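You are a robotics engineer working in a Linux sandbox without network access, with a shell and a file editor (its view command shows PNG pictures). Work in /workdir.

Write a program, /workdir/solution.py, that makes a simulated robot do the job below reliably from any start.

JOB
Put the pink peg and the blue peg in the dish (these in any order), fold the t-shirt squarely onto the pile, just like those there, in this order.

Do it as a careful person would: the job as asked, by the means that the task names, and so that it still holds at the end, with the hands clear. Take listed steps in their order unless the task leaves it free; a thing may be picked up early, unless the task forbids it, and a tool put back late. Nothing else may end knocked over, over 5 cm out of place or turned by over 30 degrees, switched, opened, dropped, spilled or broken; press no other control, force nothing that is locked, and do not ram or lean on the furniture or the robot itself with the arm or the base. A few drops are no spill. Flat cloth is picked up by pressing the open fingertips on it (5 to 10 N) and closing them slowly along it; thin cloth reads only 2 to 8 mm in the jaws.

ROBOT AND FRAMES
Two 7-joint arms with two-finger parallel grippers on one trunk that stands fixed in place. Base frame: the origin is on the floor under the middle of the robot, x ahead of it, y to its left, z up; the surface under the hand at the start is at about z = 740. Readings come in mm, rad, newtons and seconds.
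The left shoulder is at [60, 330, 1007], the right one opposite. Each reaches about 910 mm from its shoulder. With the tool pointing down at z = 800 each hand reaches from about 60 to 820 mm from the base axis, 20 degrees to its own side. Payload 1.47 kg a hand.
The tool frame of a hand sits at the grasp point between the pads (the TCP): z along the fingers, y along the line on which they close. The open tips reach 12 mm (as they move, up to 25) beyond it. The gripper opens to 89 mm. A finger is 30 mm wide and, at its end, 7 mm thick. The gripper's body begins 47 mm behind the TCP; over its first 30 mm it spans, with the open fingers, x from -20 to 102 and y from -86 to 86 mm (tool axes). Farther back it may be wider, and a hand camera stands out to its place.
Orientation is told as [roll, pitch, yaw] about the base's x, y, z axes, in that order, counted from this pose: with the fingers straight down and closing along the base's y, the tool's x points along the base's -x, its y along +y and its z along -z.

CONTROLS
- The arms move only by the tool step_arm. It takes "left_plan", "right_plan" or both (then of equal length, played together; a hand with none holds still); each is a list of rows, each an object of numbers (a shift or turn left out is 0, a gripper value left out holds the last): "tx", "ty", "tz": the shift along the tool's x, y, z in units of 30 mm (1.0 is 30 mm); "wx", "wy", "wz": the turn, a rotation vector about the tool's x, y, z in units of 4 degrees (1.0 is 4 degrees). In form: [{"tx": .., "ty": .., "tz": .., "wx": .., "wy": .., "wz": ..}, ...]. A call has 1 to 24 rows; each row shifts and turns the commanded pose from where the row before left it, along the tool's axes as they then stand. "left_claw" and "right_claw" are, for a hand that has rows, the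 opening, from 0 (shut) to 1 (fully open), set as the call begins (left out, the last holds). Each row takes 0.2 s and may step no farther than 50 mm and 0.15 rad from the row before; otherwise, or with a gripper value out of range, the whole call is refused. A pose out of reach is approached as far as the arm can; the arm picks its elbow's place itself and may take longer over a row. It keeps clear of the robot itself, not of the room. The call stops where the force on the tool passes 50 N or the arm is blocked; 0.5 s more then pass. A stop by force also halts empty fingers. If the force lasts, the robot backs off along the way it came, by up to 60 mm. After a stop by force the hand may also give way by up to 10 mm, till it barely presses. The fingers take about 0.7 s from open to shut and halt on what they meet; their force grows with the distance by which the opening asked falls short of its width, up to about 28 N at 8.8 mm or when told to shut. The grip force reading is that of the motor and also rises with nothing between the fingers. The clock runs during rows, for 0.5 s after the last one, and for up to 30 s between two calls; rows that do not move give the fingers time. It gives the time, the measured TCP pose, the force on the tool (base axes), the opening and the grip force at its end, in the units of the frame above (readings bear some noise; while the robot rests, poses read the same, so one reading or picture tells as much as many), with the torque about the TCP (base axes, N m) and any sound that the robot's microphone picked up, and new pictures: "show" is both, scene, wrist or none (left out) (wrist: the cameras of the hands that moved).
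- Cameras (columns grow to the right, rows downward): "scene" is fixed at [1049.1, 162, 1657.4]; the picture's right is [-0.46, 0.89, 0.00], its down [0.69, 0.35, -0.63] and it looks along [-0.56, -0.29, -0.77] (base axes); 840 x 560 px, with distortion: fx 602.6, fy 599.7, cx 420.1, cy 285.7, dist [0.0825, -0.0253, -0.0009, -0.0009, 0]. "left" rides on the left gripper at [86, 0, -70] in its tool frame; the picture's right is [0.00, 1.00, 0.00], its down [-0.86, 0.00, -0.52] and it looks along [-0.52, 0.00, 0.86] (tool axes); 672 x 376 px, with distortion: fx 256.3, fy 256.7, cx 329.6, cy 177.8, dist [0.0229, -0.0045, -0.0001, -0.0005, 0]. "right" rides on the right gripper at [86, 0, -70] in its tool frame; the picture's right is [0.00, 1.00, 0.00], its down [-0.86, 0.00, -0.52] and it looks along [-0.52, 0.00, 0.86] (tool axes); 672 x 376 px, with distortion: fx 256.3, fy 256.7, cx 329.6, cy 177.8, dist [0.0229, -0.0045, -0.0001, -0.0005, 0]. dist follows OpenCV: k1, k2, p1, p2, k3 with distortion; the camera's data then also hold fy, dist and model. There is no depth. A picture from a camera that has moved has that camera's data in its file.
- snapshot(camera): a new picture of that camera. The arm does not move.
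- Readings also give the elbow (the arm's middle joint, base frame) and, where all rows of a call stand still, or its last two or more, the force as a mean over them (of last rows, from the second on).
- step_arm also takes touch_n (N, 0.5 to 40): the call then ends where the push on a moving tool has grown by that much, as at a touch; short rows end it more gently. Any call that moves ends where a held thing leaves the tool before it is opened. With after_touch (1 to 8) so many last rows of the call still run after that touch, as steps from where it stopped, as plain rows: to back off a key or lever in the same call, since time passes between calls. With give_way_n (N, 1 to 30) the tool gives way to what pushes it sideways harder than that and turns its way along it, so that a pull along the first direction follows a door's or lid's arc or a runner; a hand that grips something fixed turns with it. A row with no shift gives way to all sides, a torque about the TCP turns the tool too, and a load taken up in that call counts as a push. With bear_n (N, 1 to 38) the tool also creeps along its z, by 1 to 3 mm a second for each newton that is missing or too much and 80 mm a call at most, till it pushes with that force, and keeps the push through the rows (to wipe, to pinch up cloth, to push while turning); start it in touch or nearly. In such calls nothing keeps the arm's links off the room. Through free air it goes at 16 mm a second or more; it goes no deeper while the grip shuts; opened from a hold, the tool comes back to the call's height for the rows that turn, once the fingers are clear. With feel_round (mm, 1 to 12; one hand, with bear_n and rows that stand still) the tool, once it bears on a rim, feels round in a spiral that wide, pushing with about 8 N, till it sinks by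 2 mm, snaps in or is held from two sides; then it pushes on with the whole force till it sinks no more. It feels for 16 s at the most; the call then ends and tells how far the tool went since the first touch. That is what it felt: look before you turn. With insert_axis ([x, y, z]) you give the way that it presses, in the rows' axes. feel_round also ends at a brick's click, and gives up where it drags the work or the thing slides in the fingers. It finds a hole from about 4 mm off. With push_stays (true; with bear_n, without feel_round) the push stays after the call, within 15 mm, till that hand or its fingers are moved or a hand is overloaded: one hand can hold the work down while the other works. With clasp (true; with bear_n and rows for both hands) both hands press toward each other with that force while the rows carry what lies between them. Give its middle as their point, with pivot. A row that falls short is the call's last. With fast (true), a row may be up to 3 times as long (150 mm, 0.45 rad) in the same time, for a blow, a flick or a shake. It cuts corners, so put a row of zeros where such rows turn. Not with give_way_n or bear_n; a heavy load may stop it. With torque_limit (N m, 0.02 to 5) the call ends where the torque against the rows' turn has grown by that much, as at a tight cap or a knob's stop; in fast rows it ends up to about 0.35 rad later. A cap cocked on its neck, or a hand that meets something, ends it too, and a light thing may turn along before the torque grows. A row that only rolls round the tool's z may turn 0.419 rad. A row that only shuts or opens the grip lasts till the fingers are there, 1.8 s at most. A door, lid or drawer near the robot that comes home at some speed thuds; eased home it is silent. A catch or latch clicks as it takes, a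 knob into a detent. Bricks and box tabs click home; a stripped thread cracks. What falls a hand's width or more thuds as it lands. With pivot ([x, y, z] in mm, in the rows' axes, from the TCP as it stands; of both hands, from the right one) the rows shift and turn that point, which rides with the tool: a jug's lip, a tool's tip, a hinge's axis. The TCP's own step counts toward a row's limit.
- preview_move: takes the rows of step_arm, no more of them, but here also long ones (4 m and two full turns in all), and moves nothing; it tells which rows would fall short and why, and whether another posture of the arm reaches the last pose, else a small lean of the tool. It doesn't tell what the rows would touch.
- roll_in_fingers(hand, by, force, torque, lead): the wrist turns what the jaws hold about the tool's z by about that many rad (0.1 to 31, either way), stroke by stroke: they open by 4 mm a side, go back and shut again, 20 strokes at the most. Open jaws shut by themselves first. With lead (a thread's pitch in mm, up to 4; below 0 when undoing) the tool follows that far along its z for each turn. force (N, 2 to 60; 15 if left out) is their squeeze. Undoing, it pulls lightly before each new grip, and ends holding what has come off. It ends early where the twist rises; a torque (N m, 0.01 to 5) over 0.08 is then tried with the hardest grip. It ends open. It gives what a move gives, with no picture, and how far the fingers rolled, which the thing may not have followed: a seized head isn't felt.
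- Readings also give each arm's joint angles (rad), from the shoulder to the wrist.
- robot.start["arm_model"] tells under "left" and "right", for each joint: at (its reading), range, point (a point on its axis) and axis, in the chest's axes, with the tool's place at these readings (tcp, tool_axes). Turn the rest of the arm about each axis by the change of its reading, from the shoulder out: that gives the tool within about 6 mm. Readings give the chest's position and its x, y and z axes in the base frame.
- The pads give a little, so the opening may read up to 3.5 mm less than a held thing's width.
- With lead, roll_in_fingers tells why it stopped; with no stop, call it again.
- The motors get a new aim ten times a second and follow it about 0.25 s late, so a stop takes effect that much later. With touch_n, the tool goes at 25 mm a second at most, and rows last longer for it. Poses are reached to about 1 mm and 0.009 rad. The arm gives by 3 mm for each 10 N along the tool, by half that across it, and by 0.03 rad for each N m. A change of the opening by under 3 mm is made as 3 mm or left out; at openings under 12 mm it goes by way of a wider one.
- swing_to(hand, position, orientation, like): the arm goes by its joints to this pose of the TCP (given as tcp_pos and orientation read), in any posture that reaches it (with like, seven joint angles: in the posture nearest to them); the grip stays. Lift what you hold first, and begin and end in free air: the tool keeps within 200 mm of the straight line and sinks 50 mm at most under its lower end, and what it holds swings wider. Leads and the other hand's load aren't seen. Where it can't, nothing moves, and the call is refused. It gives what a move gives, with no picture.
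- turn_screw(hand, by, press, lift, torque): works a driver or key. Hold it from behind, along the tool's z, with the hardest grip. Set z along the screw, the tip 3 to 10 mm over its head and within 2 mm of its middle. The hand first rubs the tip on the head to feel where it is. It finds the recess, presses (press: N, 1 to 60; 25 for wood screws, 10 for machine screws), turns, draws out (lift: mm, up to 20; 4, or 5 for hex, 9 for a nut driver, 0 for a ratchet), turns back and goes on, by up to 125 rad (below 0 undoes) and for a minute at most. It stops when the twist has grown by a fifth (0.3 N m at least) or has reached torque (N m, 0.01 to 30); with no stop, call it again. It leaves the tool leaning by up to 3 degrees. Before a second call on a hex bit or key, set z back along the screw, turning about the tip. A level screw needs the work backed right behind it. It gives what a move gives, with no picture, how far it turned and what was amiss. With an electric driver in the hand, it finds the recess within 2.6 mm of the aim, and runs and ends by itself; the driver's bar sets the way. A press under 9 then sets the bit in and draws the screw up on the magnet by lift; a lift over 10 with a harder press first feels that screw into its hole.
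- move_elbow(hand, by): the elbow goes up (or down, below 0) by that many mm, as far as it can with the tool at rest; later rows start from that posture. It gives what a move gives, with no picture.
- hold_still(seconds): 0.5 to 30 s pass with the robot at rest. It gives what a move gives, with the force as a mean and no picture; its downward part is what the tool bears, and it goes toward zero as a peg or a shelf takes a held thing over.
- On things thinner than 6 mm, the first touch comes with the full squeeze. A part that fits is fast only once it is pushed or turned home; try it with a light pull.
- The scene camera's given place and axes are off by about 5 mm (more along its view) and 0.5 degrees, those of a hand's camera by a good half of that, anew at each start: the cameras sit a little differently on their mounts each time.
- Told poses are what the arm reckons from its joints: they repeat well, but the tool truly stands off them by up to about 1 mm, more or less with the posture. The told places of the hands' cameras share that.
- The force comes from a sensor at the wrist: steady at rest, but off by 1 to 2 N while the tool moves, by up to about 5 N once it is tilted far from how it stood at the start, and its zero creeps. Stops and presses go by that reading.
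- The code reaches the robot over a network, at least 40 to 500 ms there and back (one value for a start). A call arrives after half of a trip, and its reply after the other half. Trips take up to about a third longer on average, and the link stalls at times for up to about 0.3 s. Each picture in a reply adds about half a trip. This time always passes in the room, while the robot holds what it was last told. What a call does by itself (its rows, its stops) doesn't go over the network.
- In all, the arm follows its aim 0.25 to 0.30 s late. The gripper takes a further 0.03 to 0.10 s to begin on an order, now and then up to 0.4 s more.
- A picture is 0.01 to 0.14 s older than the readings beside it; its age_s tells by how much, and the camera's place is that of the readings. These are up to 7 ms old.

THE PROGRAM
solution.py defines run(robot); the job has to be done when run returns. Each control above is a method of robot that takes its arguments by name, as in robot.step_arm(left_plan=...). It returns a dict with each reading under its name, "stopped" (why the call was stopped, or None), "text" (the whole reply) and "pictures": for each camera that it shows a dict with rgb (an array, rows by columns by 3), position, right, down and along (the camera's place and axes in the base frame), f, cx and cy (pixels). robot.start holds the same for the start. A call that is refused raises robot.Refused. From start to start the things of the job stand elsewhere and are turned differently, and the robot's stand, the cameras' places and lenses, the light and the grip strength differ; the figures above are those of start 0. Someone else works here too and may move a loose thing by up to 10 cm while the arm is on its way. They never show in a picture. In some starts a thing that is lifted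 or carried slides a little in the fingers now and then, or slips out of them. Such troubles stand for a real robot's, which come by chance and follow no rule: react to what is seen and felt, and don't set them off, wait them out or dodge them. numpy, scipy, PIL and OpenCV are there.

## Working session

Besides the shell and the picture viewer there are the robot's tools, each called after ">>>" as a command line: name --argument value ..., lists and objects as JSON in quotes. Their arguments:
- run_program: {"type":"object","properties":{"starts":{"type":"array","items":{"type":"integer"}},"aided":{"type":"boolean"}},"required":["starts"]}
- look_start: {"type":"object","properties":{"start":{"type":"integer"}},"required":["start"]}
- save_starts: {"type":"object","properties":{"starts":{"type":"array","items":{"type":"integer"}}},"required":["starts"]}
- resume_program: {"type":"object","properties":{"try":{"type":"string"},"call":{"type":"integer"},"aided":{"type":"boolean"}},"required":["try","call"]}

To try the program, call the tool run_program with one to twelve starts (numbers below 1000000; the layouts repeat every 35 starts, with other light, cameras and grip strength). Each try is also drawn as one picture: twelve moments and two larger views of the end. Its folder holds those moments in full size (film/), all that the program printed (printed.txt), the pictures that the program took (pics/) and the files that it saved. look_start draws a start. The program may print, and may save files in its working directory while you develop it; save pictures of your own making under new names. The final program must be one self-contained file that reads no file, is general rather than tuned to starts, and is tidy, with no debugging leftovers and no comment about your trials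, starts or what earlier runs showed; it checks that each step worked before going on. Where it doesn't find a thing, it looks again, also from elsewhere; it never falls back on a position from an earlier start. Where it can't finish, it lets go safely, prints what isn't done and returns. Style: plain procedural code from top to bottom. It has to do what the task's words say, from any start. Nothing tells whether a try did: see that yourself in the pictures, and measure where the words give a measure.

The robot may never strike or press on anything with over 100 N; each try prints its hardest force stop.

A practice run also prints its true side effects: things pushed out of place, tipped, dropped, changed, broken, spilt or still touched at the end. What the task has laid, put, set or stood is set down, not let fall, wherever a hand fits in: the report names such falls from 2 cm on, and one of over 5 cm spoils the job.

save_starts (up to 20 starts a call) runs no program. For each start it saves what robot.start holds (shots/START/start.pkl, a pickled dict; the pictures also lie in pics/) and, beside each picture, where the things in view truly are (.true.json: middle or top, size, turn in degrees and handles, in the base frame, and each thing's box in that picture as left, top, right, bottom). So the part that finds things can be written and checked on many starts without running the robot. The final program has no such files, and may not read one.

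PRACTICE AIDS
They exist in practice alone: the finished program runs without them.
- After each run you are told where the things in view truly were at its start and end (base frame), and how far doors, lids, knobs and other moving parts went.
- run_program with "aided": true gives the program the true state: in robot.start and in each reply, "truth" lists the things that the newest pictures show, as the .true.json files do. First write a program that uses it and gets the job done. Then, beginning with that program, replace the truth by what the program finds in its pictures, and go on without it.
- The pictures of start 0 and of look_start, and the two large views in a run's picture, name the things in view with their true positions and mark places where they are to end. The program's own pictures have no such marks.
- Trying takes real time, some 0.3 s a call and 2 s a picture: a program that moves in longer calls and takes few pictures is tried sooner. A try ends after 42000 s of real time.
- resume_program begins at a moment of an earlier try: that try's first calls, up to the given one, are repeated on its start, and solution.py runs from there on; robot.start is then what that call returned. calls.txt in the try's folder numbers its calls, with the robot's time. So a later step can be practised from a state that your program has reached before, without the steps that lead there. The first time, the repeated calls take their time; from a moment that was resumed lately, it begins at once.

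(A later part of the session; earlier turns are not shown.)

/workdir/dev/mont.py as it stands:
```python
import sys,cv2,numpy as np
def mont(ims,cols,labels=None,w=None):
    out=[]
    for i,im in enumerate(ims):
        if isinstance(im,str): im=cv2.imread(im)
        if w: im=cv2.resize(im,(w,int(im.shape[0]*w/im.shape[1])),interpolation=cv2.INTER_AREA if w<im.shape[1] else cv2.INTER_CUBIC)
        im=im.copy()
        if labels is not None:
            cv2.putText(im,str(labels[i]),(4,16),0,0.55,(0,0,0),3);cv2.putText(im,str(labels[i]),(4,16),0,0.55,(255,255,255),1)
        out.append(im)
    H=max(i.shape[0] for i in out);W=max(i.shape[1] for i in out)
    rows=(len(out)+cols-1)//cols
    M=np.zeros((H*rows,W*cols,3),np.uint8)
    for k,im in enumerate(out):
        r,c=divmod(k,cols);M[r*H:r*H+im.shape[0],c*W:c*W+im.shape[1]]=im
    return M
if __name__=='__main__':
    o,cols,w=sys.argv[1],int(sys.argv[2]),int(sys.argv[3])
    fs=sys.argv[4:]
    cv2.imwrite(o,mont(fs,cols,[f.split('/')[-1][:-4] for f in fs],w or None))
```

```bash
cd /workdir && cat src/e_shirt.py
```

```text
# ---------------------------------------------------------------- spreading the shirt

def reach_to(hand, xy):
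    return length(np.asarray(xy)[:2] - SHOULDER[hand][:2])


def draw_sleeve_over(outline, sleeve, dish):
    """The right hand draws a sleeve to where the left one reaches it."""
    xy, pointing = corner_grip(outline, sleeve)
    goal = np.array([580, min(-30, dish["outline"][:, 1].min() - 110)])
    if pinch({"right": (xy, pointing)}):
        carry({"right": [[*(xy + [0, 30]), TABLE + 100], [max(xy[0], 620), (xy[1] + goal[1]) / 2, TABLE + 110],
                         [*(goal + [10, -40]), TABLE + 50], [*goal, TABLE + 10]]})
    let_go(["right"], opening=50)
    return goal - [-40, 160]


def draw_taut(frame, half):
    """Moves the hands apart till the cloth pulls at them. Gives half their distance then."""
    across = np.append(unit(frame[1] + 90), 0)
    tension = lambda: (force_on("right") - force_on("left")) @ across / 2
    slack = tension()
    while holds_cloth(BOTH) and half < 270 and tension() < slack + 1.0:
        stride = 15 if tension() < slack + 0.35 and half < 210 else 7
        move({hand: pose_of(hand) + [*(side * stride * across), 0, 0, 0] for hand, side in OUTWARD.items()})
        half += stride
    note("HALF", half)  #dev
    return half - 6


def spread_by_sleeves(frame, outline):
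    """Hangs the shirt from its sleeves and lays it down toward the robot, so that its hem lies open."""
    sleeves = dict(zip(BOTH, far_corners(outline)))
    note("SLEEVES", *sleeves.values())  #dev
    if pinch({hand: corner_grip(outline, sleeve) for hand, sleeve in sleeves.items()}):
        frame = place_in(frame, 0, -10), frame[1]
        left, right = (tips_of(hand)[:2] for hand in BOTH)
        half, middle = min(length(left - right) / 2, 185), (left + right) / 2
        legs = [side_routes((middle, bearing(left - right) - 90), [(0, half, TABLE + 170)]),
                side_routes(((middle + place_in(frame, 150, 0)) / 2, frame[1]), [(0, half, TABLE + 400)]),
                side_routes(frame, [(150, 185, TABLE + 410)])]
        carry({hand: [leg[hand][0] for leg in legs] for hand in BOTH}, side_headings(frame))
        half = draw_taut(frame, 185)
        carry(side_routes(frame, [(along, half, TABLE + height)
                                  for along, height in ((290, 370), (240, 290), (-25, 80), (-100, 12))]), side_headings(frame))
    let_go(BOTH, opening=50)


def see_hem(frame, outline):
    """A frame at the middle of the hem if that lies open at the far end, else None."""
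    for turn in (0, 25, -25):
        left, right = (outermost(outline, frame[1] + turn + 45 * side) for side in (1, -1))
        hem = (left + right) / 2, bearing(left - right) - 90
        points = seen_from(hem, outline)
        edge = spans(points, 0, np.linspace(-130, 130, 14))[:, 1]
        widths = np.ptp(spans(points, 1, [-30, -60, -90]), axis=1)
        note("HEM", hem[0], hem[1], length(left - right), np.ptp(edge), widths)  #dev
        if 270 < length(left - right) < 350 and np.ptp(edge) < 30 and (np.abs(widths - 315) < 40).all():
            return hem
    return None


def spread_by_hem(frame, outline, hem):
    """Hangs the shirt from its hem and lays it down away from the robot."""
    half = np.ptp(spans(seen_from(hem, outline), 1, [-20])) / 2 - 20
    edges = spans(seen_from(hem, outline), 0, [half, -half])[:, 1]
    grips, headings = {}, side_headings(frame)
    for (hand, side), edge in zip(OUTWARD.items(), edges):
        nearest = place_in(frame, -240, side * half) - SHOULDER[hand][:2]
        if side * (headings[hand] - bearing(nearest)) > 175:
            headings[hand] -= 180 * side
        grips[hand] = place_in(hem, edge - 10, side * half), headings[hand] + hem[1] - frame[1]
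    if pinch(grips, 40):
        carry(side_routes(hem, [(-110, half, TABLE + 160)]))
        carry(side_routes(frame, [(along, half + 2, TABLE + height) for along, height in
                                  ((-200, 450), (-240, 440), (-228, 405), (140, 45), (200, 10))]), headings)
    let_go(BOTH, 20 * unit(frame[1]))


def flat_frame(frame, outline):
    """The shirt's own frame if it lies spread out, its origin midway between collar and hem; else None."""
    frame = see_hem(frame, outline)
    if frame is None:
        return None
    frame = centred(frame, outline, -220, -25)
    collar, hem = ends_of(frame, outline)
    widths = np.ptp(spans(seen_from(frame, outline), 1, np.linspace(hem - 220, hem - 25, 8)), axis=1)
    note("FLAT", frame[0], frame[1], hem - collar, widths)  #dev
    if hem - collar < 395 or np.abs(widths - 320).max() > 25:
        return None
    return place_in(frame, (collar + hem) / 2, 0), frame[1]


def spread_shirt(pile, dish):
    """Gives the frame and the outline of the shirt once it lies flat, or None."""
    by_sleeves, by_hem = choose_frames(pile, dish)
    frame, hint = by_hem, (700, pile["middle"][1] - 80)
    now["tag"] = "heap"  #dev
    for _ in range(5):
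        outline = find_shirt(hint)
        if outline is None:
            return None
        flat, hem = flat_frame(frame, outline), see_hem(frame, outline)
        if flat is not None:
            return flat, outline
        if hem is not None:
            frame, hint = by_hem, by_hem[0]
            spread_by_hem(frame, outline, hem)
            now["tag"] = "flat"  #dev
        elif reach_to("left", far_corners(outline)[0]) > 720:
            hint = draw_sleeve_over(outline, far_corners(outline)[0], dish)
            now["tag"] = "drag"  #dev
        else:
            frame, hint = by_sleeves, by_sleeves[0]
            spread_by_sleeves(frame, outline)
            now["tag"] = "F"  #dev
    return None


# ---------------------------------------------------------------- folding

def fold_in(frame, side, along, across, to, opening, rest, rise=0.4):
    """Pinches the shirt's side at (along, across) and turns it over onto (along, to)."""
    grip, goal = place_in(frame, along, side * across), place_in(frame, along, side * to)
    hand = min(BOTH, key=lambda hand: max(reach_to(hand, grip), reach_to(hand, goal) - 70, 690) - side * OUTWARD[hand])
    done = pinch({hand: (grip, frame[1])}, opening, thick=25) and turn_over({hand: goal}, rest, rise)
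    let_go([hand], -side * 12 * unit(frame[1] + 90), 30)
    return done


def sleeve_of(frame, outline, side):
    """Where along the frame the sleeve on that side stands out farthest, and how far."""
    alongs = ends_of(frame, outline)[0] + np.arange(60, 160, 4)
    edge = np.convolve(side_edge(frame, outline, side, alongs), np.ones(7) / 7, "valid")
    return alongs[3 + edge.argmax()], edge.max()


def fold_sides(frame, outline, half):
    """Folds both sides onto the back. Gives the frame and the outline of the strip, or None."""
    stations = np.linspace(-30, 180, 15)
    V = [8, 29, 31, 26, 14, 19, 30, 32, 0, 18, 9, 5].index(start_no() % 35) % 4  #dev
    parts = [("hem", "sleeve"), ("sleeve", "hem"), ("root", "cuff", "hem"), ("root", "hem", "cuff")][V]
    for side in (-1, 1):
        stub = sleeve_of(frame, outline, side)[1]
        for k, part in enumerate(parts):
            now["tag"] = "side" + "rl"[side > 0] + str(k + 4 - len(parts))  #dev
            for inset, opening in ((8, 24), (12, 36)):
                collar, hem = ends_of(frame, outline)
                along, edge = sleeve_of(frame, outline, side)
                if part == "hem":
                    edge = side_edge(frame, outline, side, [hem - 20])[0]
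                    done = edge < half + 6 or fold_in(frame, side, hem - 20, edge - inset, 2 * half - edge + inset, opening, 11)
                elif part == "sleeve":
                    done = fold_in(frame, side, along, edge - inset, 2 * half - stub + inset, opening, 20)
                elif part == "root":
                    done = fold_in(frame, side, collar + 110, 146, 2 * half - 140, opening, 14, 0.55)
                else:
                    done = edge < half + 12 or fold_in(frame, side, along, edge - inset, 2 * half - 212, opening, 16)
                before, outline = outline, find_shirt(frame[0])
                if outline is None:
                    return None
                moved = side_edge(frame, outline, -side, stations) - side_edge(frame, before, -side, stations)
                frame = shifted(frame, stations, -side * moved)
                note("SIDE", side, part, done, along, edge, frame[0], frame[1], *[side_edge(frame, outline, s, np.linspace(-180, 180, 7)).astype(int) for s in (1, -1)], true("red t-shirt").get("top_z"))  #dev
                if done:
                    break
    return frame, outline


def fold_hem(frame, outline, size):
    """Turns the hem's half of the strip over toward the collar, so that the packet is `size` long."""
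    collar, hem = ends_of(frame, outline)
    frame = centred(frame, outline, collar + 50, collar + size)
    right, left = np.median(spans(seen_from(frame, outline), 1, [hem - 15, hem - 25, hem - 35]), axis=0)
    half = min((left - right) / 2 - 22, 65)
    places = [(left + right) / 2 + side * half for side in (1, -1)]
    edges = spans(seen_from(frame, outline), 0, places)[:, 1]
    note("STRIP", frame[0], frame[1], collar, hem, left, right, edges)  #dev
    grips = {hand: (place_in(frame, edge - 10, across), frame[1] + 90 * OUTWARD[hand])
             for hand, edge, across in zip(BOTH, edges, places)}
    goals = {hand: place_in(frame, 2 * (collar + size) - (edge - 10), OUTWARD[hand] * half) for hand, edge in zip(BOTH, edges)}
    done = pinch(grips, thick=25) and turn_over(goals, 12)
    let_go(BOTH, -20 * unit(frame[1]))
    return done


def pile_frame(pile):
    return pile["middle"], wrap(2 * pile["axis"]) / 2


def lay_on_pile(frame, outline, pile):
    """Lifts the packet by its fold and lays it on the pile toward the robot, which turns its collar up."""
    collar, fold = ends_of(frame, outline)
    frame = centred(frame, outline, collar + 50, fold - 15)
    collar, fold = ends_of(frame, outline)
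    size, half = fold - collar, 62
    stations = [(along - size / 2, half, PILE_TOP + height) for along, height in
                ((size + 25, 240), (size + 25, 195), (size - 30, 160), (72, 50), (22, 20))]
    for aside in range(0, 130, 5):
        goal = place_in(pile_frame(pile), 0, aside), pile_frame(pile)[1]
        if all(overreach("left", tips_at("left", point[:2], point[2], goal[1] + 90)) <= 0
               for point in side_routes(goal, stations)["left"]):
            break
    edges = spans(seen_from(frame, outline), 0, [half, -half])[:, 1]
    note("PACKET", frame[0], frame[1], size, np.ptp(spans(seen_from(frame, outline), 1, np.linspace(collar + 40, fold - 15, 5)), axis=1), aside, "PILE", *pile_frame(pile), true("folded yellow t-shirt").get("centre"), true("folded yellow t-shirt").get("yaw"))  #dev
    done = pinch({hand: (place_in(frame, edge - 12, side * half), frame[1] + 90 * side)
                  for (hand, side), edge in zip(OUTWARD.items(), edges)}, thick=40)
    if done:
        carry(side_routes(frame, [(fold - 60, half, TABLE + 160), (fold - 100, half, PILE_TOP + 260)]), step=35)
        carry(side_routes(goal, stations), side_headings(goal), step=35)
        done = holds_cloth(BOTH)
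    let_go(BOTH, -20 * unit(goal[1]), 44)
    return done


def square_up(pile):
    """Draws the packet sideways till it lies over the pile's middle."""
    frame = pile_frame(pile)
    stations = np.linspace(-80, 60, 8)
    for attempt in range(3):
        shirt = see_shirt(look(pile["middle"], 400), PILE_TOP + 10); dump("pile", pile["middle"])  #dev
        if shirt is None:
            return False
        points = seen_from(frame, shirt["outline"])
        sides = spans(points, 1, stations)
        note("END", points.min(axis=0), points.max(axis=0), *sides.T.astype(int), true("red t-shirt").get("top_z"), true("folded yellow t-shirt").get("centre"), true("folded yellow t-shirt").get("yaw"))  #dev
        off = sides.mean()
        if abs(off) < 10 or attempt == 2:
            break
        side = -int(np.sign(off))
        grip = place_in(frame, 0, side * (side_edge(frame, shirt["outline"], side, [0])[0] - 10))
        hand = nearer_hand(grip)
        if pinch({hand: (grip, frame[1])}, 30, floor=PILE_TOP, thick=45):
            begin = tips_of(hand) + [0, 0, 4]
            carry({hand: [begin, begin + [*(side * (abs(off) - 5) * unit(frame[1] + 90)), 0]]}, step=15)
        let_go([hand], side * 8 * unit(frame[1] + 90), 30)
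    return True


PILE_TOP = TABLE + 42


def find_pile(hint):
    pile = search(see_pile, hint)
    return pile and (see_pile(look(pile["middle"], 400)) or pile)


def fold_shirt_onto_pile():
    dish, pile = search(see_dish, now["dish"]), find_pile((480, -400))
    if pile is None or dish is None:
        return False
    flat = spread_shirt(pile, dish)
    strip = flat and fold_sides(*flat, 86)
    if strip is None:
        return False
    frame, outline = strip
    if not fold_hem(frame, outline, 228):
        return False
    pile = find_pile(pile["middle"])
    now["tag"] = "fold"  #dev
    outline = find_shirt(place_in(frame, -80, 0))
    if outline is None or pile is None:
        return False
    return lay_on_pile(frame, outline, pile) and square_up(pile)


def run(robot):
    now.update(robot=robot, reading=robot.start, dish=np.array([480.0, 400.0]), mat={})
    now.update(n=0, truth={t["name"]: t for t in robot.start.get("truth") or []})  #dev
    for colour, aside in (("pink", 13.5), ("blue", -13.5)):
        if not put_peg_in_dish(colour, aside):
            print(f"Not done: the {colour} peg is not in the dish.")
    if not fold_shirt_onto_pile():
        print("Not done: the t-shirt is not folded onto the pile.")
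    for hand in BOTH:
        park(hand)
```

```bash
cd /workdir && cat src/c_pegs.py; cat dev/sheet.py; python dev/sheet.py a 011 215 9 F,flat,sider2,sider3,sidel2,sidel3,fold,pile 8 14 0 18 31 30 9 26 32; ls runs/011_start19 runs/011_start5
```

```text
# ---------------------------------------------------------------- the pegs

PEG_OPENING = 35.0


def hover_over(hand, thing, see, height, opening):
    """Follows a thing till the hand stands over it, headed along it, and the camera confirms its place."""
    for _ in range(4):
        heading = jaw_heading(hand, thing["middle"], thing["axis"] + 90)
        pose = tips_at(hand, thing["middle"], TABLE + height, heading, opening, level=True)
        if holds_peg(hand) or length(pose_of(hand) - pose) < 60:
            move({hand: pose})
        else:
            swing(hand, pose)
        seen = see(picture(hand))
        if seen is None:
            return None
        steady = length(seen["middle"] - thing["middle"]) < 15 and abs(wrap(2 * (seen["axis"] - thing["axis"]))) < 24
        thing = seen
        if steady:
            return thing
    return None


def holds_peg(hand):
    return 9 < opening_of(hand) < 24


def pick_peg(hand, peg, colour):
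    park(OTHER[hand])
    set_jaws([hand], PEG_OPENING)
    peg = hover_over(hand, peg, lambda shot: see_peg(shot, colour), 120, PEG_OPENING)
    if peg is None:
        return False
    note("PEG", colour, peg["middle"], peg["axis"], peg["long"], peg["short"], true(colour + " peg").get("centre"), true(colour + " peg").get("yaw"))  #dev
    heading = jaw_heading(hand, peg["middle"], peg["axis"] + 90, near=pose_of(hand)[3])
    grasp = tips_at(hand, peg["middle"], TABLE, heading, PEG_OPENING, level=True)
    move({hand: [raised(grasp, 60), raised(grasp, 30)]})
    feel_down(hand, raised(grasp, -4))
    height = pose_of(hand)[2] - grasp[2]
    if height < 17:
        lift([hand], 2.5 if height < 10 else 0.5)
        set_jaws([hand], 0)
    lift([hand], 110)
    return holds_peg(hand)


def place_peg(hand, dish, aside):
    """Sets the held peg down in the dish, `aside` from its middle line. False if the dish isn't there."""
    dish = hover_over(hand, dish, see_dish, 170, 16)
    if dish is None:
        return False
    note("DISH", dish["middle"], dish["axis"], dish["long"], dish["short"], true("dish").get("centre"), true("dish").get("yaw"))  #dev
    if holds_peg(hand):
        across = unit(dish["axis"] + 90)
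        spot = dish["middle"] + aside * across * np.sign(across @ unit(now["dish_side"]))
        heading = jaw_heading(hand, spot, dish["axis"] + 90, near=pose_of(hand)[3])
        set_down(hand, tips_at(hand, spot, TABLE, heading, 16, level=True))
    return True


def set_down(hand, floor):
    move({hand: [raised(floor, 80), raised(floor, 50)]})
    feel_down(hand, raised(floor, -4))
    set_jaws([hand], 25)
    lift([hand], 110)


def peg_in_dish(peg, dish):
    ends = [peg["middle"] + k * 40 * unit(peg["axis"]) - dish["middle"] for k in (-1, 1)]
    return all(abs(end @ unit(dish["axis"])) < 72 and abs(end @ unit(dish["axis"] + 90)) < 42 for end in ends)


def put_peg_in_dish(colour, aside):
    """True once the peg is seen lying in the dish."""
    for attempt in range(6):
        dish = search(see_dish, now["dish"])
        if dish is None:
            return False
        now["dish"] = dish["middle"]
        now.setdefault("dish_side", dish["axis"] + 90)
        see = lambda shot: see_peg(shot, colour)
        peg = see(picture(nearer_hand(dish["middle"]))) or search(see, dish["middle"] - [150, 0])
        if peg is None:
            return False
        now["mat"].setdefault(colour, peg["middle"])
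        if peg_in_dish(peg, dish):
            return True
        hand = nearer_hand((peg["middle"] + dish["middle"]) / 2)
        if attempt < 5 and pick_peg(hand, peg, colour) and not place_peg(hand, dish, aside):
            move({hand: view_pose(hand, dish["middle"], 420)})
            dish = see_dish(picture(hand))
            if dish is None or not place_peg(hand, dish, aside):
                back = tips_at(hand, peg["middle"], TABLE, jaw_heading(hand, peg["middle"], peg["axis"] + 90), 16, level=True)
                move({hand: raised(back, 130)})
                set_down(hand, back)
    return False


import sys,glob,os;sys.path.insert(0,'/workdir/dev')
from mont import *
# sheet.py out run w cols tags starts...
out,run,w,cols,tags=sys.argv[1],sys.argv[2],int(sys.argv[3]),int(sys.argv[4]),sys.argv[5].split(',')
starts=sys.argv[6:] or sorted([d.split('start')[-1] for d in glob.glob(f'/workdir/runs/{run}_start*')],key=int)
ims=[];lab=[]
for s in starts:
    for t in tags:
        f=sorted(glob.glob(f'/workdir/runs/{run}_start{s}/x_{t}*.png'))
        ims.append(cv2.imread(f[0]) if f else np.zeros((320,330,3),'u1'));lab.append(f'{s} {t}')
cv2.imwrite(f'/workdir/viz/{out}.jpg',mont(ims,cols,lab,w))
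runs/011_start19:
calls.txt
film
film.png
log.txt
pics
printed.txt
solution.py
x_F_04.png
x_F_05.png
x_drag_02.png
x_flat_03.png
x_heap_01.png

runs/011_start5:
calls.txt
film
film.png
log.txt
pics
printed.txt
solution.py
x_F_04.png
x_F_05.png
x_drag_02.png
x_flat_03.png
x_heap_01.png
```

View /workdir/viz/a.jpg

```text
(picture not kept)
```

```bash
cd /workdir && for s in 8 0 14 18; do echo "== $s"; grep -E '^(HALF|SLEEVES|FLAT|SIDE|STRIP|PACKET|END)|SHORT|REFUSED' runs/011_start$s/log.txt | cut -c1-260; done; for s in 29 19 5; do echo "== $s"; grep -E '^(HALF|SLEEVES|HEM|FLAT|SIDE|STRIP|PACKET|END|FRAME)|SHORT|REFUSED' runs/011_start$s/log.txt | cut -c1-220; done
```

```text
== 8
SLEEVES [612.0, 74.0] [758.0, -122.0]
HALF 222
FLAT [608.8, 361.3] -8.4 299.0 [366.0, 317.9, 314.0, 315.4, 315.4, 313.4, 312.0, 311.4]
REFUSED right [579.2, 215.5, 905.0, 80.9, 4.1, 18.7] it found no way there; nothing moved
FLAT [688.8, 230.3] -24.9 427.2 [322.1, 321.3, 322.1, 321.3, 322.1, 321.3, 320.4, 322.1]
SIDE -1 hem True -89.6 160.3 [495.6, 316.7] -25.6 [117, 197, 202, 160, 160, 160, 160] [102, 168, 178, 105, 79, 77, 74] 773.0
SIDE -1 sleeve True -91.5 179.3 [495.6, 316.7] -25.6 [120, 197, 202, 161, 160, 161, 160] [55, 66, 74, 80, 80, 78, 73] 776.0
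SIDE 1 hem True -94.7 161.9 [496.0, 317.5] -25.7 [94, 170, 192, 122, 97, 92, 88] [55, 67, 74, 80, 81, 78, 75] 776.0
SIDE 1 sleeve True -63.0 191.7 [496.0, 317.4] -25.7 [74, 84, 88, 93, 96, 93, 88] [55, 67, 75, 80, 80, 78, 75] 782.0
STRIP [498.7, 323.0] -27.1 -207.0 223.6 85.5 -75.5 [222.0, 230.2]
PACKET [501.0, 328.0] -25.8 211.8 [160.2, 166.4, 171.7, 178.9, 182.5] 0 PILE [391.5, 8.6] 16.9 [388.0, 10.0, 771.0] -74.0
END [-101.4, -96.7] [127.2, 95.6] [-95, -94, -94, -94, -95, -95, -96, -96] [83, 81, 84, 90, 92, 93, 95, 94] 819.0 [388.0, 10.0, 771.0] -74.0
== 0
SLEEVES [574.0, -16.0] [764.0, -314.0]
HALF 222
FLAT [601.4, 52.9] -7.4 288.2 [387.2, 320.8, 314.6, 313.1, 312.6, 310.8, 305.1, 312.8]
FLAT [697.0, -0.9] -1.6 427.8 [320.3, 318.3, 320.3, 318.3, 316.3, 316.2, 318.2, 314.2]
SIDE -1 hem True -101.9 157.8 [485.1, 0.3] -2.5 [103, 202, 203, 159, 160, 159, 157] [104, 167, 189, 114, 87, 83, 76] 773.0
SIDE -1 sleeve True -71.3 189.7 [485.1, 0.3] -2.5 [103, 202, 203, 161, 160, 159, 157] [74, 81, 90, 92, 91, 85, 78] 772.0
SIDE 1 hem True -95.3 161.0 [485.1, 0.3] -2.5 [85, 170, 215, 175, 102, 87, 83] [70, 81, 90, 92, 89, 85, 76] 771.0
SIDE 1 sleeve True -63.0 211.8 [485.1, 0.3] -2.5 [75, 82, 89, 91, 94, 89, 83] [68, 81, 91, 92, 91, 85, 76] 773.0
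STRIP [485.1, -0.6] -3.0 -207.0 225.2 85.2 -70.4 [225.9, 228.0]
PACKET [485.1, -0.5] -3.9 210.9 [164.6, 172.6, 182.7, 190.6, 188.5] 0 PILE [352.2, -370.3] 9.5 [353.0, -369.0, 771.0] -82.0
END [-111.6, -107.5] [118.9, 105.5] [-98, -101, -102, -104, -103, -104, -107, -105] [93, 89, 92, 93, 97, 99, 101, 103] 815.0 [353.0, -369.0, 771.0] -82.0
== 14
SLEEVES [598.0, -82.0] [742.0, -408.0]
HALF 207
FLAT [586.3, -125.2] 6.0 296.8 [341.7, 314.1, 311.6, 306.1, 303.9, 298.1, 301.5, 311.6]
FLAT [706.9, -155.1] 10.6 435.0 [318.1, 315.7, 314.2, 312.2, 312.3, 311.1, 308.3, 309.5]
SIDE -1 hem True -89.5 153.4 [499.0, -194.1] 10.6 [125, 215, 205, 159, 155, 155, 153] [117, 177, 171, 113, 91, 89, 86] 769.0
SIDE -1 sleeve True -98.0 181.6 [499.0, -194.1] 10.6 [125, 215, 205, 159, 157, 155, 153] [66, 75, 84, 89, 92, 89, 84] 777.0
SIDE 1 hem True -99.6 157.7 [499.0, -194.4] 11.0 [104, 188, 216, 131, 103, 93, 92] [64, 74, 83, 89, 92, 88, 83] 777.0
SIDE 1 sleeve True -73.5 214.3 [499.4, -196.4] 11.7 [86, 90, 97, 104, 104, 97, 93] [60, 71, 83, 89, 92, 88, 84] 776.0
STRIP [498.2, -190.4] 9.8 -216.2 223.4 90.8 -82.5 [220.2, 226.8]
PACKET [497.6, -187.9] 9.3 222.9 [172.9, 185.1, 190.7, 200.9, 204.8] 105 PILE [348.1, -588.4] -11.3 [352.0, -591.0, 771.0] -103.0
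END [-124.1, 5.5] [108.5, 183.6] [8, 10, 12, 12, 12, 16, 16, 18] [170, 172, 174, 178, 182, 183, 182, 154] 819.0 [352.0, -591.0, 771.0] -103.0
END [-122.6, -87.9] [104.9, 110.6] [-85, -83, -79, -75, -74, -74, -72, -73] [90, 92, 96, 100, 107, 109, 110, 77] 820.0 [342.0, -644.0, 771.0] -99.0
END [-121.4, -91.8] [102.6, 107.9] [-89, -87, -83, -79, -79, -78, -77, -77] [86, 88, 92, 96, 102, 106, 107, 75] 819.0 [342.0, -644.0, 771.0] -99.0
== 18
SLEEVES [572.0, -18.0] [768.0, -332.0]
HALF 222
FLAT [599.3, -7.8] -4.8 284.0 [345.1, 315.2, 313.4, 315.2, 315.4, 313.6, 311.3, 307.4]
FLAT [697.1, -26.7] 0.8 428.0 [316.1, 316.1, 316.1, 316.1, 316.1, 316.1, 318.1, 314.1]
SIDE -1 sleeve True -98.0 200.3 [489.1, -29.6] 0.8 [114, 201, 196, 157, 158, 157, 157] [73, 76, 75, 74, 87, 128, 116] 775.0
SIDE -1 hem True -118.0 99.1 [489.1, -30.4] -0.7 [114, 202, 195, 158, 159, 157, 154] [77, 79, 76, 75, 82, 114, 109] 775.0
SIDE 1 sleeve True -105.6 207.3 [489.1, -30.4] -0.7 [82, 82, 79, 80, 81, 83, 108] [77, 79, 76, 75, 82, 114, 109] 779.0
SIDE 1 hem True -131.6 94.8 [489.1, -30.4] -0.7 [82, 82, 79, 82, 83, 81, 104] [78, 79, 76, 75, 80, 114, 111] 779.0
STRIP [489.1, -28.0] -0.0 -212.3 212.0 98.0 -104.0 [212.9, 208.9]
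PACKET [489.0, -29.6] 5.7 223.7 [188.9, 218.9, 180.9, 172.7, 166.8] 0 PILE [398.3, -396.8] 15.3 [402.0, -398.0, 771.0] -76.0
END [-116.9, -120.2] [118.0, 88.2] [-83, -91, -98, -101, -105, -115, -117, -86] [80, 80, 83, 87, 84, 88, 84, 78] 822.0 [402.0, -398.0, 771.0] -76.0
== 29
FRAME 166.9 [480.0, 340.0] -15
FRAME 762.5 [490.0, 330.0] -25
HEM [832.0, -186.0] -17.5 79.7 88.9 [108.8, 146.8, 156.9]
HEM [820.0, -159.0] 5.8 118.6 86.4 [139.1, 170.9, 181.3]
HEM [797.0, -195.0] -51.8 119.6 130.0 [145.2, 158.4, 165.6]
HEM [832.0, -186.0] -17.5 79.7 88.9 [108.8, 146.8, 156.9]
HEM [820.0, -159.0] 5.8 118.6 86.4 [139.1, 170.9, 181.3]
HEM [797.0, -195.0] -51.8 119.6 130.0 [145.2, 158.4, 165.6]
SLEEVES [624.0, -76.0] [826.0, -218.0]
REFUSED left [636.5, -84.2, 905.0, 134.3, 4.2, -2.7] it found no way there; nothing moved
   SHORT left [636.5, -84.2, 905.0, 134.3, 4.2, -2.7] [616.1, -19.1, 912.8, 126.9, 3.8, -2.5] [0.218, 0.688, 0.501, 1.323, -0.342, 1.134, 2.957]
   SHORT left [636.5, -84.2, 779.5, 134.3, 4.2, -2.7] [619.3, -31.3, 897.9, 127.9, 4.0, -2.7] [0.251, 0.733, 0.485, 1.29, -0.356, 1.119, 2.99]
   SHORT right [805.3, -192.3, 779.2, -51.1, 26.7, -33.1] [805.2, -192.9, 884.8, -51.2, 26.6, -32.8] [0.333, 1.0, 0.051, 0.941, -0.852, 1.1, 1.616]
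   SHORT left [636.5, -84.2, 758.5, 134.3, 4.2, -2.7] [619.7, -31.0, 895.9, 127.9, 4.0, -2.7] [0.251, 0.735, 0.483, 1.293, -0.356, 1.114, 2.99]
   SHORT right [805.3, -192.3, 758.2, -51.1, 26.7, -33.1] [805.2, -192.3, 870.2, -51.2, 26.6, -32.8] [0.166, 1.058, 0.419, 0.927, -1.176, 1.21, 1.702]
   SHORT left [619.6, -31.0, 1012.7, 128.3, 3.9, -2.6] [618.9, -31.7, 905.2, 128.3, 3.9, -2.5] [0.257, 0.724, 0.48, 1.279, -0.349, 1.134, 2.995]
   SHORT right [805.2, -192.5, 986.9, -51.3, 30.5, -32.2] [805.1, -192.3, 891.1, -51.1, 26.6, -33.1] [-0.005, 1.168, 0.932, 0.897, -1.599, 1.44, 1.702]
HEM [834.0, -178.0] -2.0 116.1 94.0 [120.2, 172.1, 214.0]
HEM [792.0, -144.0] 25.0 198.6 163.0 [196.0, 209.5, 219.2]
HEM [805.0, -221.0] -46.2 135.8 68.1 [152.8, 196.7, 179.7]
HEM [834.0, -178.0] -2.0 116.1 94.0 [120.2, 172.1, 214.0]
HEM [792.0, -144.0] 25.0 198.6 163.0 [196.0, 209.5, 219.2]
HEM [805.0, -221.0] -46.2 135.8 68.1 [152.8, 196.7, 179.7]
SLEEVES [632.0, -80.0] [834.0, -234.0]
REFUSED right [816.7, -204.2, 905.0, -59.9, 29.8, -40.1] it found no way there; nothing moved
   SHORT right [816.7, -204.2, 905.0, -59.9, 29.8, -40.1] [745.0, -286.7, 927.5, -57.5, 24.8, -33.2] [0.019, 0.62, 0.293, 1.477, -1.031, 1.021, 1.796]
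   SHORT left [644.5, -88.1, 779.5, 134.4, 4.2, -2.7] [644.6, -88.3, 889.9, 134.2, 5.5, -3.7] [0.644, 0.915, -0.044, 0.93, 0.031, 1.182, 2.951]
   SHORT right [816.7, -204.2, 778.4, -59.9, 31.7, -39.8] [746.9, -282.8, 924.2, -57.5, 24.7, -33.2] [0.028, 0.634, 0.291, 1.463, -1.033, 1.025, 1.799]
   SHORT right [816.7, -204.2, 757.4, -59.9, 23.9, -41.1] [763.9, -264.4, 884.3, -58.1, 24.5, -34.7] [0.099, 0.773, 0.258, 1.34, -1.066, 1.052, 1.85]
   SHORT left [645.2, -88.8, 887.9, 134.6, 6.1, -4.4] [644.3, -88.2, 820.2, 134.7, 4.1, -3.0] [0.63, 1.004, -0.017, 0.965, 0.017, 1.086, 2.964]
   SHORT right [764.0, -264.8, 1001.3, -58.3, 24.5, -34.9] [763.9, -264.3, 964.6, -58.4, 24.5, -34.9] [0.105, 0.684, 0.272, 1.276, -0.99, 1.15, 1.726]
HEM [833.0, -176.0] -1.0 120.0 98.0 [120.0, 174.0, 212.0]
HEM [833.0, -172.0] 2.9 120.1 98.2 [122.3, 176.3, 216.5]
HEM [802.0, -222.0] -48.5 138.9 65.6 [154.5, 198.5, 180.0]
HEM [833.0, -176.0] -1.0 120.0 98.0 [120.0, 174.0, 212.0]
HEM [833.0, -172.0] 2.9 120.1 98.2 [122.3, 176.3, 216.5]
HEM [802.0, -222.0] -48.5 138.9 65.6 [154.5, 198.5, 180.0]
SLEEVES [636.0, -80.0] [836.0, -232.0]
REFUSED right [815.9, -202.4, 905.0, -55.8, 31.5, -43.1] it found no way there; nothing moved
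   SHORT right [815.9, -202.4, 905.0, -55.8, 31.5, -43.1] [736.0, -291.8, 925.6, -53.7, 25.6, -34.9] [-0.005, 0.593, 0.323, 1.536, -1.093, 1.026, 1.78]
   SHORT left [647.1, -88.4, 779.8, 134.5, 6.0, -4.5] [646.5, -88.2, 888.5, 134.6, 6.0, -4.7] [0.634, 0.899, -0.031, 0.965, 0.035, 1.143, 2.951]
   SHORT right [815.9, -202.4, 777.4, -55.8, 33.4, -42.8] [737.0, -292.0, 924.9, -53.7, 25.5, -35.0] [-0.005, 0.597, 0.321, 1.531, -1.091, 1.026, 1.778]
   SHORT right [815.9, -202.4, 756.4, -55.8, 29.5, -43.4] [752.9, -273.8, 890.7, -54.1, 26.4, -37.0] [0.068, 0.716, 0.284, 1.438, -1.15, 1.045, 1.85]
HEM [833.0, -174.0] -1.0 120.0 98.0 [118.1, 172.0, 212.0]
HEM [833.0, -170.0] 2.9 120.1 100.1 [122.3, 178.2, 214.5]
HEM [802.0, -216.0] -46.2 138.6 66.7 [175.4, 198.1, 178.3]
HEM [833.0, -174.0] -1.0 120.0 98.0 [118.1, 172.0, 212.0]
HEM [833.0, -170.0] 2.9 120.1 100.1 [122.3, 178.2, 214.5]
HEM [802.0, -216.0] -46.2 138.6 66.7 [175.4, 198.1, 178.3]
SLEEVES [638.0, -76.0] [836.0, -230.0]
REFUSED right [814.9, -200.3, 905.0, -54.5, 31.9, -44.8] it found no way there; nothing moved
   SHORT right [814.9, -200.3, 905.0, -54.5, 31.9, -44.8] [736.8, -291.8, 929.1, -52.9, 25.7, -36.2] [-0.014, 0.6, 0.346, 1.525, -1.122, 1.056, 1.778]
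   SHORT left [648.7, -84.9, 779.8, 134.8, 5.8, -4.8] [648.3, -84.6, 888.7, 135.0, 5.8, -4.8] [0.614, 0.901, -0.007, 0.963, 0.017, 1.148, 2.96]
   SHORT right [814.9, -200.3, 776.8, -54.5, 33.9, -44.5] [737.0, -292.0, 928.1, -52.9, 25.7, -36.2] [-0.012, 0.604, 0.344, 1.522, -1.122, 1.056, 1.778]
   SHORT right [814.9, -200.3, 755.8, -54.5, 31.9, -44.8] [751.7, -274.4, 895.6, -53.5, 26.7, -37.8] [0.054, 0.71, 0.311, 1.445, -1.178, 1.068, 1.852]
HEM [833.0, -174.0] -1.0 120.0 92.0 [120.0, 172.0, 214.0]
HEM [789.0, -140.0] 26.1 204.8 62.7 [196.8, 208.4, 213.8]
HEM [803.0, -215.0] -46.2 135.8 107.9 [172.6, 196.7, 176.9]
HEM [833.0, -174.0] -1.0 120.0 92.0 [120.0, 172.0, 214.0]
HEM [789.0, -140.0] 26.1 204.8 62.7 [196.8, 208.4, 213.8]
HEM [803.0, -215.0] -46.2 135.8 107.9 [172.6, 196.7, 176.9]
SLEEVES [640.0, -74.0] [834.0, -232.0]
REFUSED right [816.6, -202.2, 905.0, -59.7, 29.9, -40.0] it found no way there; nothing moved
   SHORT right [816.6, -202.2, 905.0, -59.7, 29.9, -40.0] [748.4, -280.6, 922.9, -57.0, 25.2, -33.2] [0.026, 0.639, 0.3, 1.461, -1.049, 1.025, 1.806]
   SHORT left [650.7, -82.9, 779.8, 135.1, 5.8, -4.8] [650.7, -82.4, 889.2, 134.8, 6.0, -4.9] [0.63, 0.899, -0.047, 0.967, 0.052, 1.143, 2.939]
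   SHORT right [816.6, -202.2, 778.4, -59.7, 31.8, -39.7] [750.0, -277.1, 920.6, -56.9, 25.1, -33.7] [0.038, 0.653, 0.298, 1.445, -1.052, 1.037, 1.805]
   SHORT right [816.6, -202.2, 757.4, -59.7, 23.9, -41.0] [766.6, -258.3, 879.1, -57.8, 24.7, -35.4] [0.112, 0.799, 0.26, 1.316, -1.084, 1.068, 1.859]
   SHORT left [652.8, -84.6, 905.0, 135.3, 6.5, -4.9] [651.2, -83.2, 833.1, 135.3, 5.9, -4.5] [0.628, 0.951, -0.035, 1.033, 0.04, 1.028, 2.953]
== 19
FRAME 29.2 [450.0, -170.0] 0
FRAME 54.9 [490.0, -170.0] 10
HEM [781.0, -600.0] 11.2 154.9 95.6 [195.7, 224.7, 208.3]
HEM [740.0, -564.0] 40.1 198.7 60.8 [220.2, 227.4, 198.7]
HEM [776.0, -635.0] -12.0 153.4 64.5 [199.6, 176.6, 193.7]
HEM [781.0, -600.0] 11.2 154.9 95.6 [195.7, 224.7, 208.3]
HEM [740.0, -564.0] 40.1 198.7 60.8 [220.2, 227.4, 198.7]
HEM [776.0, -635.0] -12.0 153.4 64.5 [199.6, 176.6, 193.7]
HEM [695.0, -257.0] 13.0 293.5 29.7 [314.8, 317.2, 306.1]
FLAT [687.8, -222.2] 24.4 187.9 [0.0, 0.0, 146.8, 241.8, 287.3, 349.1, 329.4, 252.4]
HEM [695.0, -257.0] 13.0 293.5 29.7 [314.8, 317.2, 306.1]
HEM [704.0, -116.0] 12.8 307.6 46.8 [326.5, 317.8, 297.9]
HEM [690.0, -110.0] 17.1 326.4 61.3 [325.7, 317.5, 292.9]
HEM [706.0, -122.0] 10.7 301.3 43.3 [324.4, 316.5, 289.8]
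HEM [704.0, -116.0] 12.8 307.6 46.8 [326.5, 317.8, 297.9]
HEM [690.0, -110.0] 17.1 326.4 61.3 [325.7, 317.5, 292.9]
HEM [706.0, -122.0] 10.7 301.3 43.3 [324.4, 316.5, 289.8]
SLEEVES [314.0, -38.0] [738.0, -266.0]
HALF 250
HEM [582.0, -202.0] -20.5 320.2 36.7 [341.8, 362.8, 379.9]
HEM [471.0, -90.0] 34.1 439.3 138.6 [419.4, 385.5, 359.4]
HEM [487.0, -247.0] -39.1 492.0 42.5 [455.1, 383.9, 297.3]
HEM [582.0, -202.0] -20.5 320.2 36.7 [341.8, 362.8, 379.9]
HEM [471.0, -90.0] 34.1 439.3 138.6 [419.4, 385.5, 359.4]
HEM [487.0, -247.0] -39.1 492.0 42.5 [455.1, 383.9, 297.3]
SLEEVES [348.0, 92.0] [326.0, -438.0]
HALF 264
HEM [583.0, -204.0] -18.5 320.7 34.6 [344.7, 366.2, 389.6]
HEM [468.0, -90.0] 35.2 450.6 142.8 [413.9, 378.3, 356.7]
HEM [485.0, -247.0] -38.0 490.1 40.0 [466.1, 420.5, 288.0]
HEM [583.0, -204.0] -18.5 320.7 34.6 [344.7, 366.2, 389.6]
HEM [468.0, -90.0] 35.2 450.6 142.8 [413.9, 378.3, 356.7]
HEM [485.0, -247.0] -38.0 490.1 40.0 [466.1, 420.5, 288.0]
SLEEVES [338.0, 94.0] [324.0, -440.0]
HALF 271
== 5
FRAME 23.0 [480.0, 30.0] -10
FRAME 49.1 [490.0, 30.0] -5
HEM [782.0, -489.0] 3.5 194.4 68.9 [182.5, 192.5, 178.6]
HEM [800.0, -457.0] 26.3 162.8 89.4 [200.4, 229.9, 210.2]
HEM [810.0, -533.0] -22.5 114.8 100.0 [132.2, 162.3, 181.2]
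HEM [782.0, -489.0] 3.5 194.4 68.9 [182.5, 192.5, 178.6]
HEM [800.0, -457.0] 26.3 162.8 89.4 [200.4, 229.9, 210.2]
HEM [810.0, -533.0] -22.5 114.8 100.0 [132.2, 162.3, 181.2]
HEM [720.0, -205.0] 11.1 271.0 27.8 [296.1, 300.4, 314.9]
FLAT [709.9, -160.7] 21.5 189.9 [0.0, 4.5, 159.0, 299.0, 317.9, 332.0, 331.3, 264.1]
HEM [720.0, -205.0] 11.1 271.0 27.8 [296.1, 300.4, 314.9]
HEM [702.0, 37.0] -3.0 302.4 31.7 [304.4, 308.4, 298.4]
HEM [663.0, 60.0] 10.9 350.3 85.0 [324.7, 316.5, 287.9]
HEM [703.0, 35.0] -3.5 298.5 32.3 [304.7, 306.5, 300.5]
HEM [702.0, 37.0] -3.0 302.4 31.7 [304.4, 308.4, 298.4]
HEM [663.0, 60.0] 10.9 350.3 85.0 [324.7, 316.5, 287.9]
HEM [703.0, 35.0] -3.5 298.5 32.3 [304.7, 306.5, 300.5]
SLEEVES [322.0, 206.0] [696.0, -112.0]
HALF 257
HEM [585.0, -40.0] -34.8 326.2 32.4 [346.2, 360.1, 374.5]
HEM [528.0, 142.0] 33.7 389.4 94.9 [382.7, 368.9, 361.7]
HEM [585.0, -40.0] -34.8 326.2 32.4 [346.2, 360.1, 374.5]
HEM [585.0, -40.0] -34.8 326.2 32.4 [346.2, 360.1, 374.5]
HEM [528.0, 142.0] 33.7 389.4 94.9 [382.7, 368.9, 361.7]
HEM [585.0, -40.0] -34.8 326.2 32.4 [346.2, 360.1, 374.5]
SLEEVES [420.0, 304.0] [312.0, -194.0]
HALF 257
HEM [600.0, -44.0] -30.4 324.5 32.7 [350.8, 373.2, 399.9]
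HEM [511.0, 87.0] 23.9 439.6 141.8 [409.4, 377.1, 354.0]
HEM [526.0, -63.0] -44.5 445.5 39.9 [451.2, 434.2, 362.1]
HEM [600.0, -44.0] -30.4 324.5 32.7 [350.8, 373.2, 399.9]
HEM [511.0, 87.0] 23.9 439.6 141.8 [409.4, 377.1, 354.0]
HEM [526.0, -63.0] -44.5 445.5 39.9 [451.2, 434.2, 362.1]
SLEEVES [422.0, 288.0] [344.0, -226.0]
HALF 257
```

```bash
cd /workdir && python dev/mont.py a 5 330 runs/011_start19/x_heap_01.png runs/011_start19/x_drag_02.png runs/011_start19/x_flat_03.png runs/011_start19/x_F_04.png runs/011_start19/x_F_05.png runs/011_start5/x_heap_01.png runs/011_start5/x_drag_02.png runs/011_start5/x_flat_03.png runs/011_start5/x_F_04.png runs/011_start5/x_F_05.png $(ls runs/011_start29/x_*.png | head -5)
```

```text
Traceback (most recent call last):
  File "/workdir/dev/mont.py", line 20, in <module>
    cv2.imwrite(o,mont(fs,cols,[f.split('/')[-1][:-4] for f in fs],w or None))
    ~~~~~~~~~~~^^^^^^^^^^^^^^^^^^^^^^^^^^^^^^^^^^^^^^^^^^^^^^^^^^^^^^^^^^^^^^^
cv2.error: OpenCV(4.12.0) /io/opencv/modules/imgcodecs/src/loadsave.cpp:1051: error: (-2:Unspecified error) could not find a writer for the specified extension in function 'imwrite_'
```

View /workdir/viz/a.jpg

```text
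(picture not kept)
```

```bash
cd /workdir && python dev/mont.py viz/a.jpg 5 330 runs/011_start19/x_heap_01.png runs/011_start19/x_drag_02.png runs/011_start19/x_flat_03.png runs/011_start19/x_F_04.png runs/011_start19/x_F_05.png runs/011_start5/x_heap_01.png runs/011_start5/x_drag_02.png runs/011_start5/x_flat_03.png runs/011_start5/x_F_04.png runs/011_start5/x_F_05.png runs/011_start29/x_heap_01.png runs/011_start8/x_heap_01.png runs/011_start14/x_heap_01.png runs/011_start14/x_drag_02.png runs/011_start0/x_heap_01.png && echo ok
```

```text
ok
```

View /workdir/viz/a.jpg

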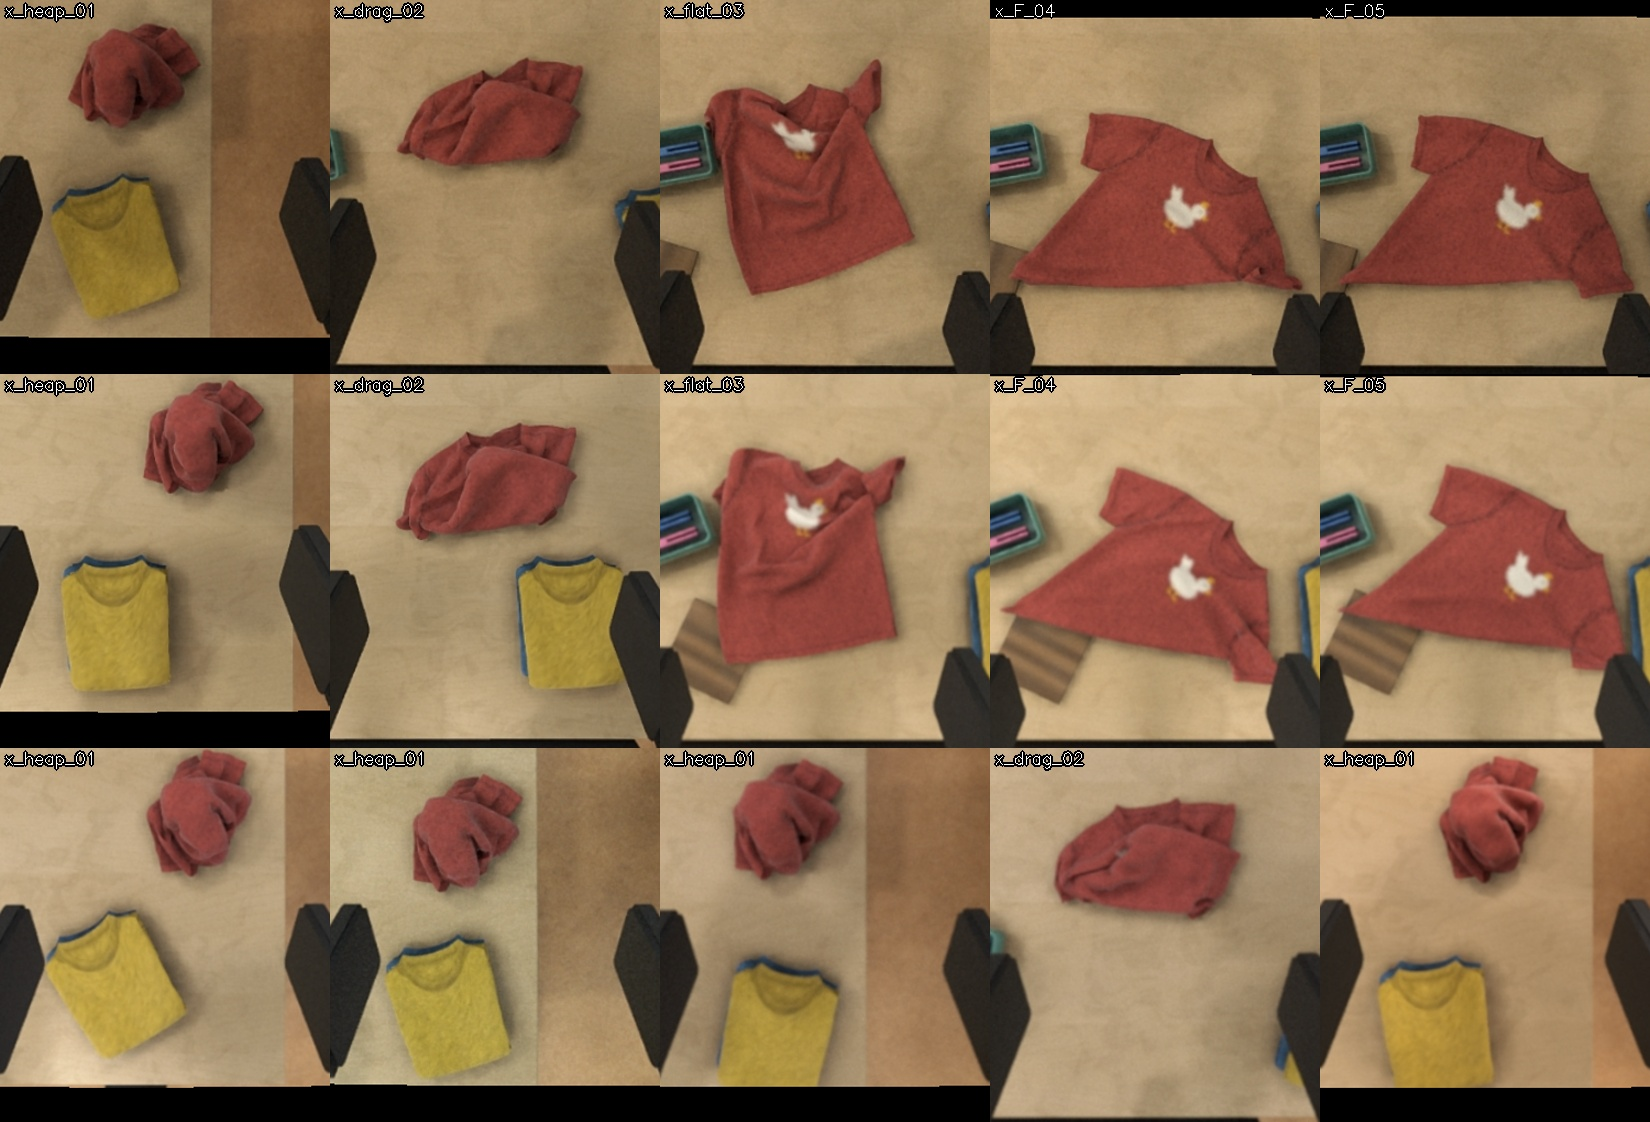

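```bash
cd /workdir && cat dev/pic.py; ls runs/011_start0/pics | tail -8; ls runs/011_start0/film; cat > dev/endv.py <<'E'
import sys,glob,json;sys.path.insert(0,'/workdir/dev')
from mont import *
run=sys.argv[1]; ims=[];lab=[]
for s in sys.argv[2:]:
    fs=sorted(glob.glob(f'/workdir/runs/{run}_start{s}/pics/*.png'))
    im=cv2.imread(fs[-1]); m=(im[...,2].astype(int)-im[...,1]>55)&(im[...,2].astype(int)-im[...,0]>55)&(im[...,0].astype(int)-im[...,1]>-22)
    ys,xs=np.nonzero(m); cx,cy=int(np.median(xs)),int(np.median(ys))
    im=cv2.copyMakeBorder(im,120,120,120,120,0)[cy+20:cy+220,cx+20:cx+220]
    ims.append(cv2.resize(im,None,fx=2.4,fy=2.4,interpolation=cv2.INTER_CUBIC));lab.append(s)
cv2.imwrite('/workdir/viz/a.jpg',mont(ims,4,lab,480))
E
python dev/endv.py 011 8 0 14 18 9 32 26 31
```

```text
import sys,json,glob,os,cv2,numpy as np
sys.path.insert(0,'/workdir');sys.path.insert(0,'/workdir/dev')
import solution as S
def shot(f):
    d=json.load(open(f[:-4]+'.json')); d['rgb']=cv2.imread(f)[...,::-1]; return d
def pics(run,s): return sorted(f for f in glob.glob(f'/workdir/runs/{run}_start{s}/pics/*.png') if not f.split('/')[-1].startswith('000'))
201_right.json
201_right.png
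204_right.json
204_right.png
208_left.json
208_left.png
225_right.json
225_right.png
00_0s.png
01_25s.png
02_42s.png
03_65s.png
04_87s.png
05_103s.png
06_136s.png
07_160s.png
08_202s.png
09_253s.png
10_306s.png
11_371s.png
```

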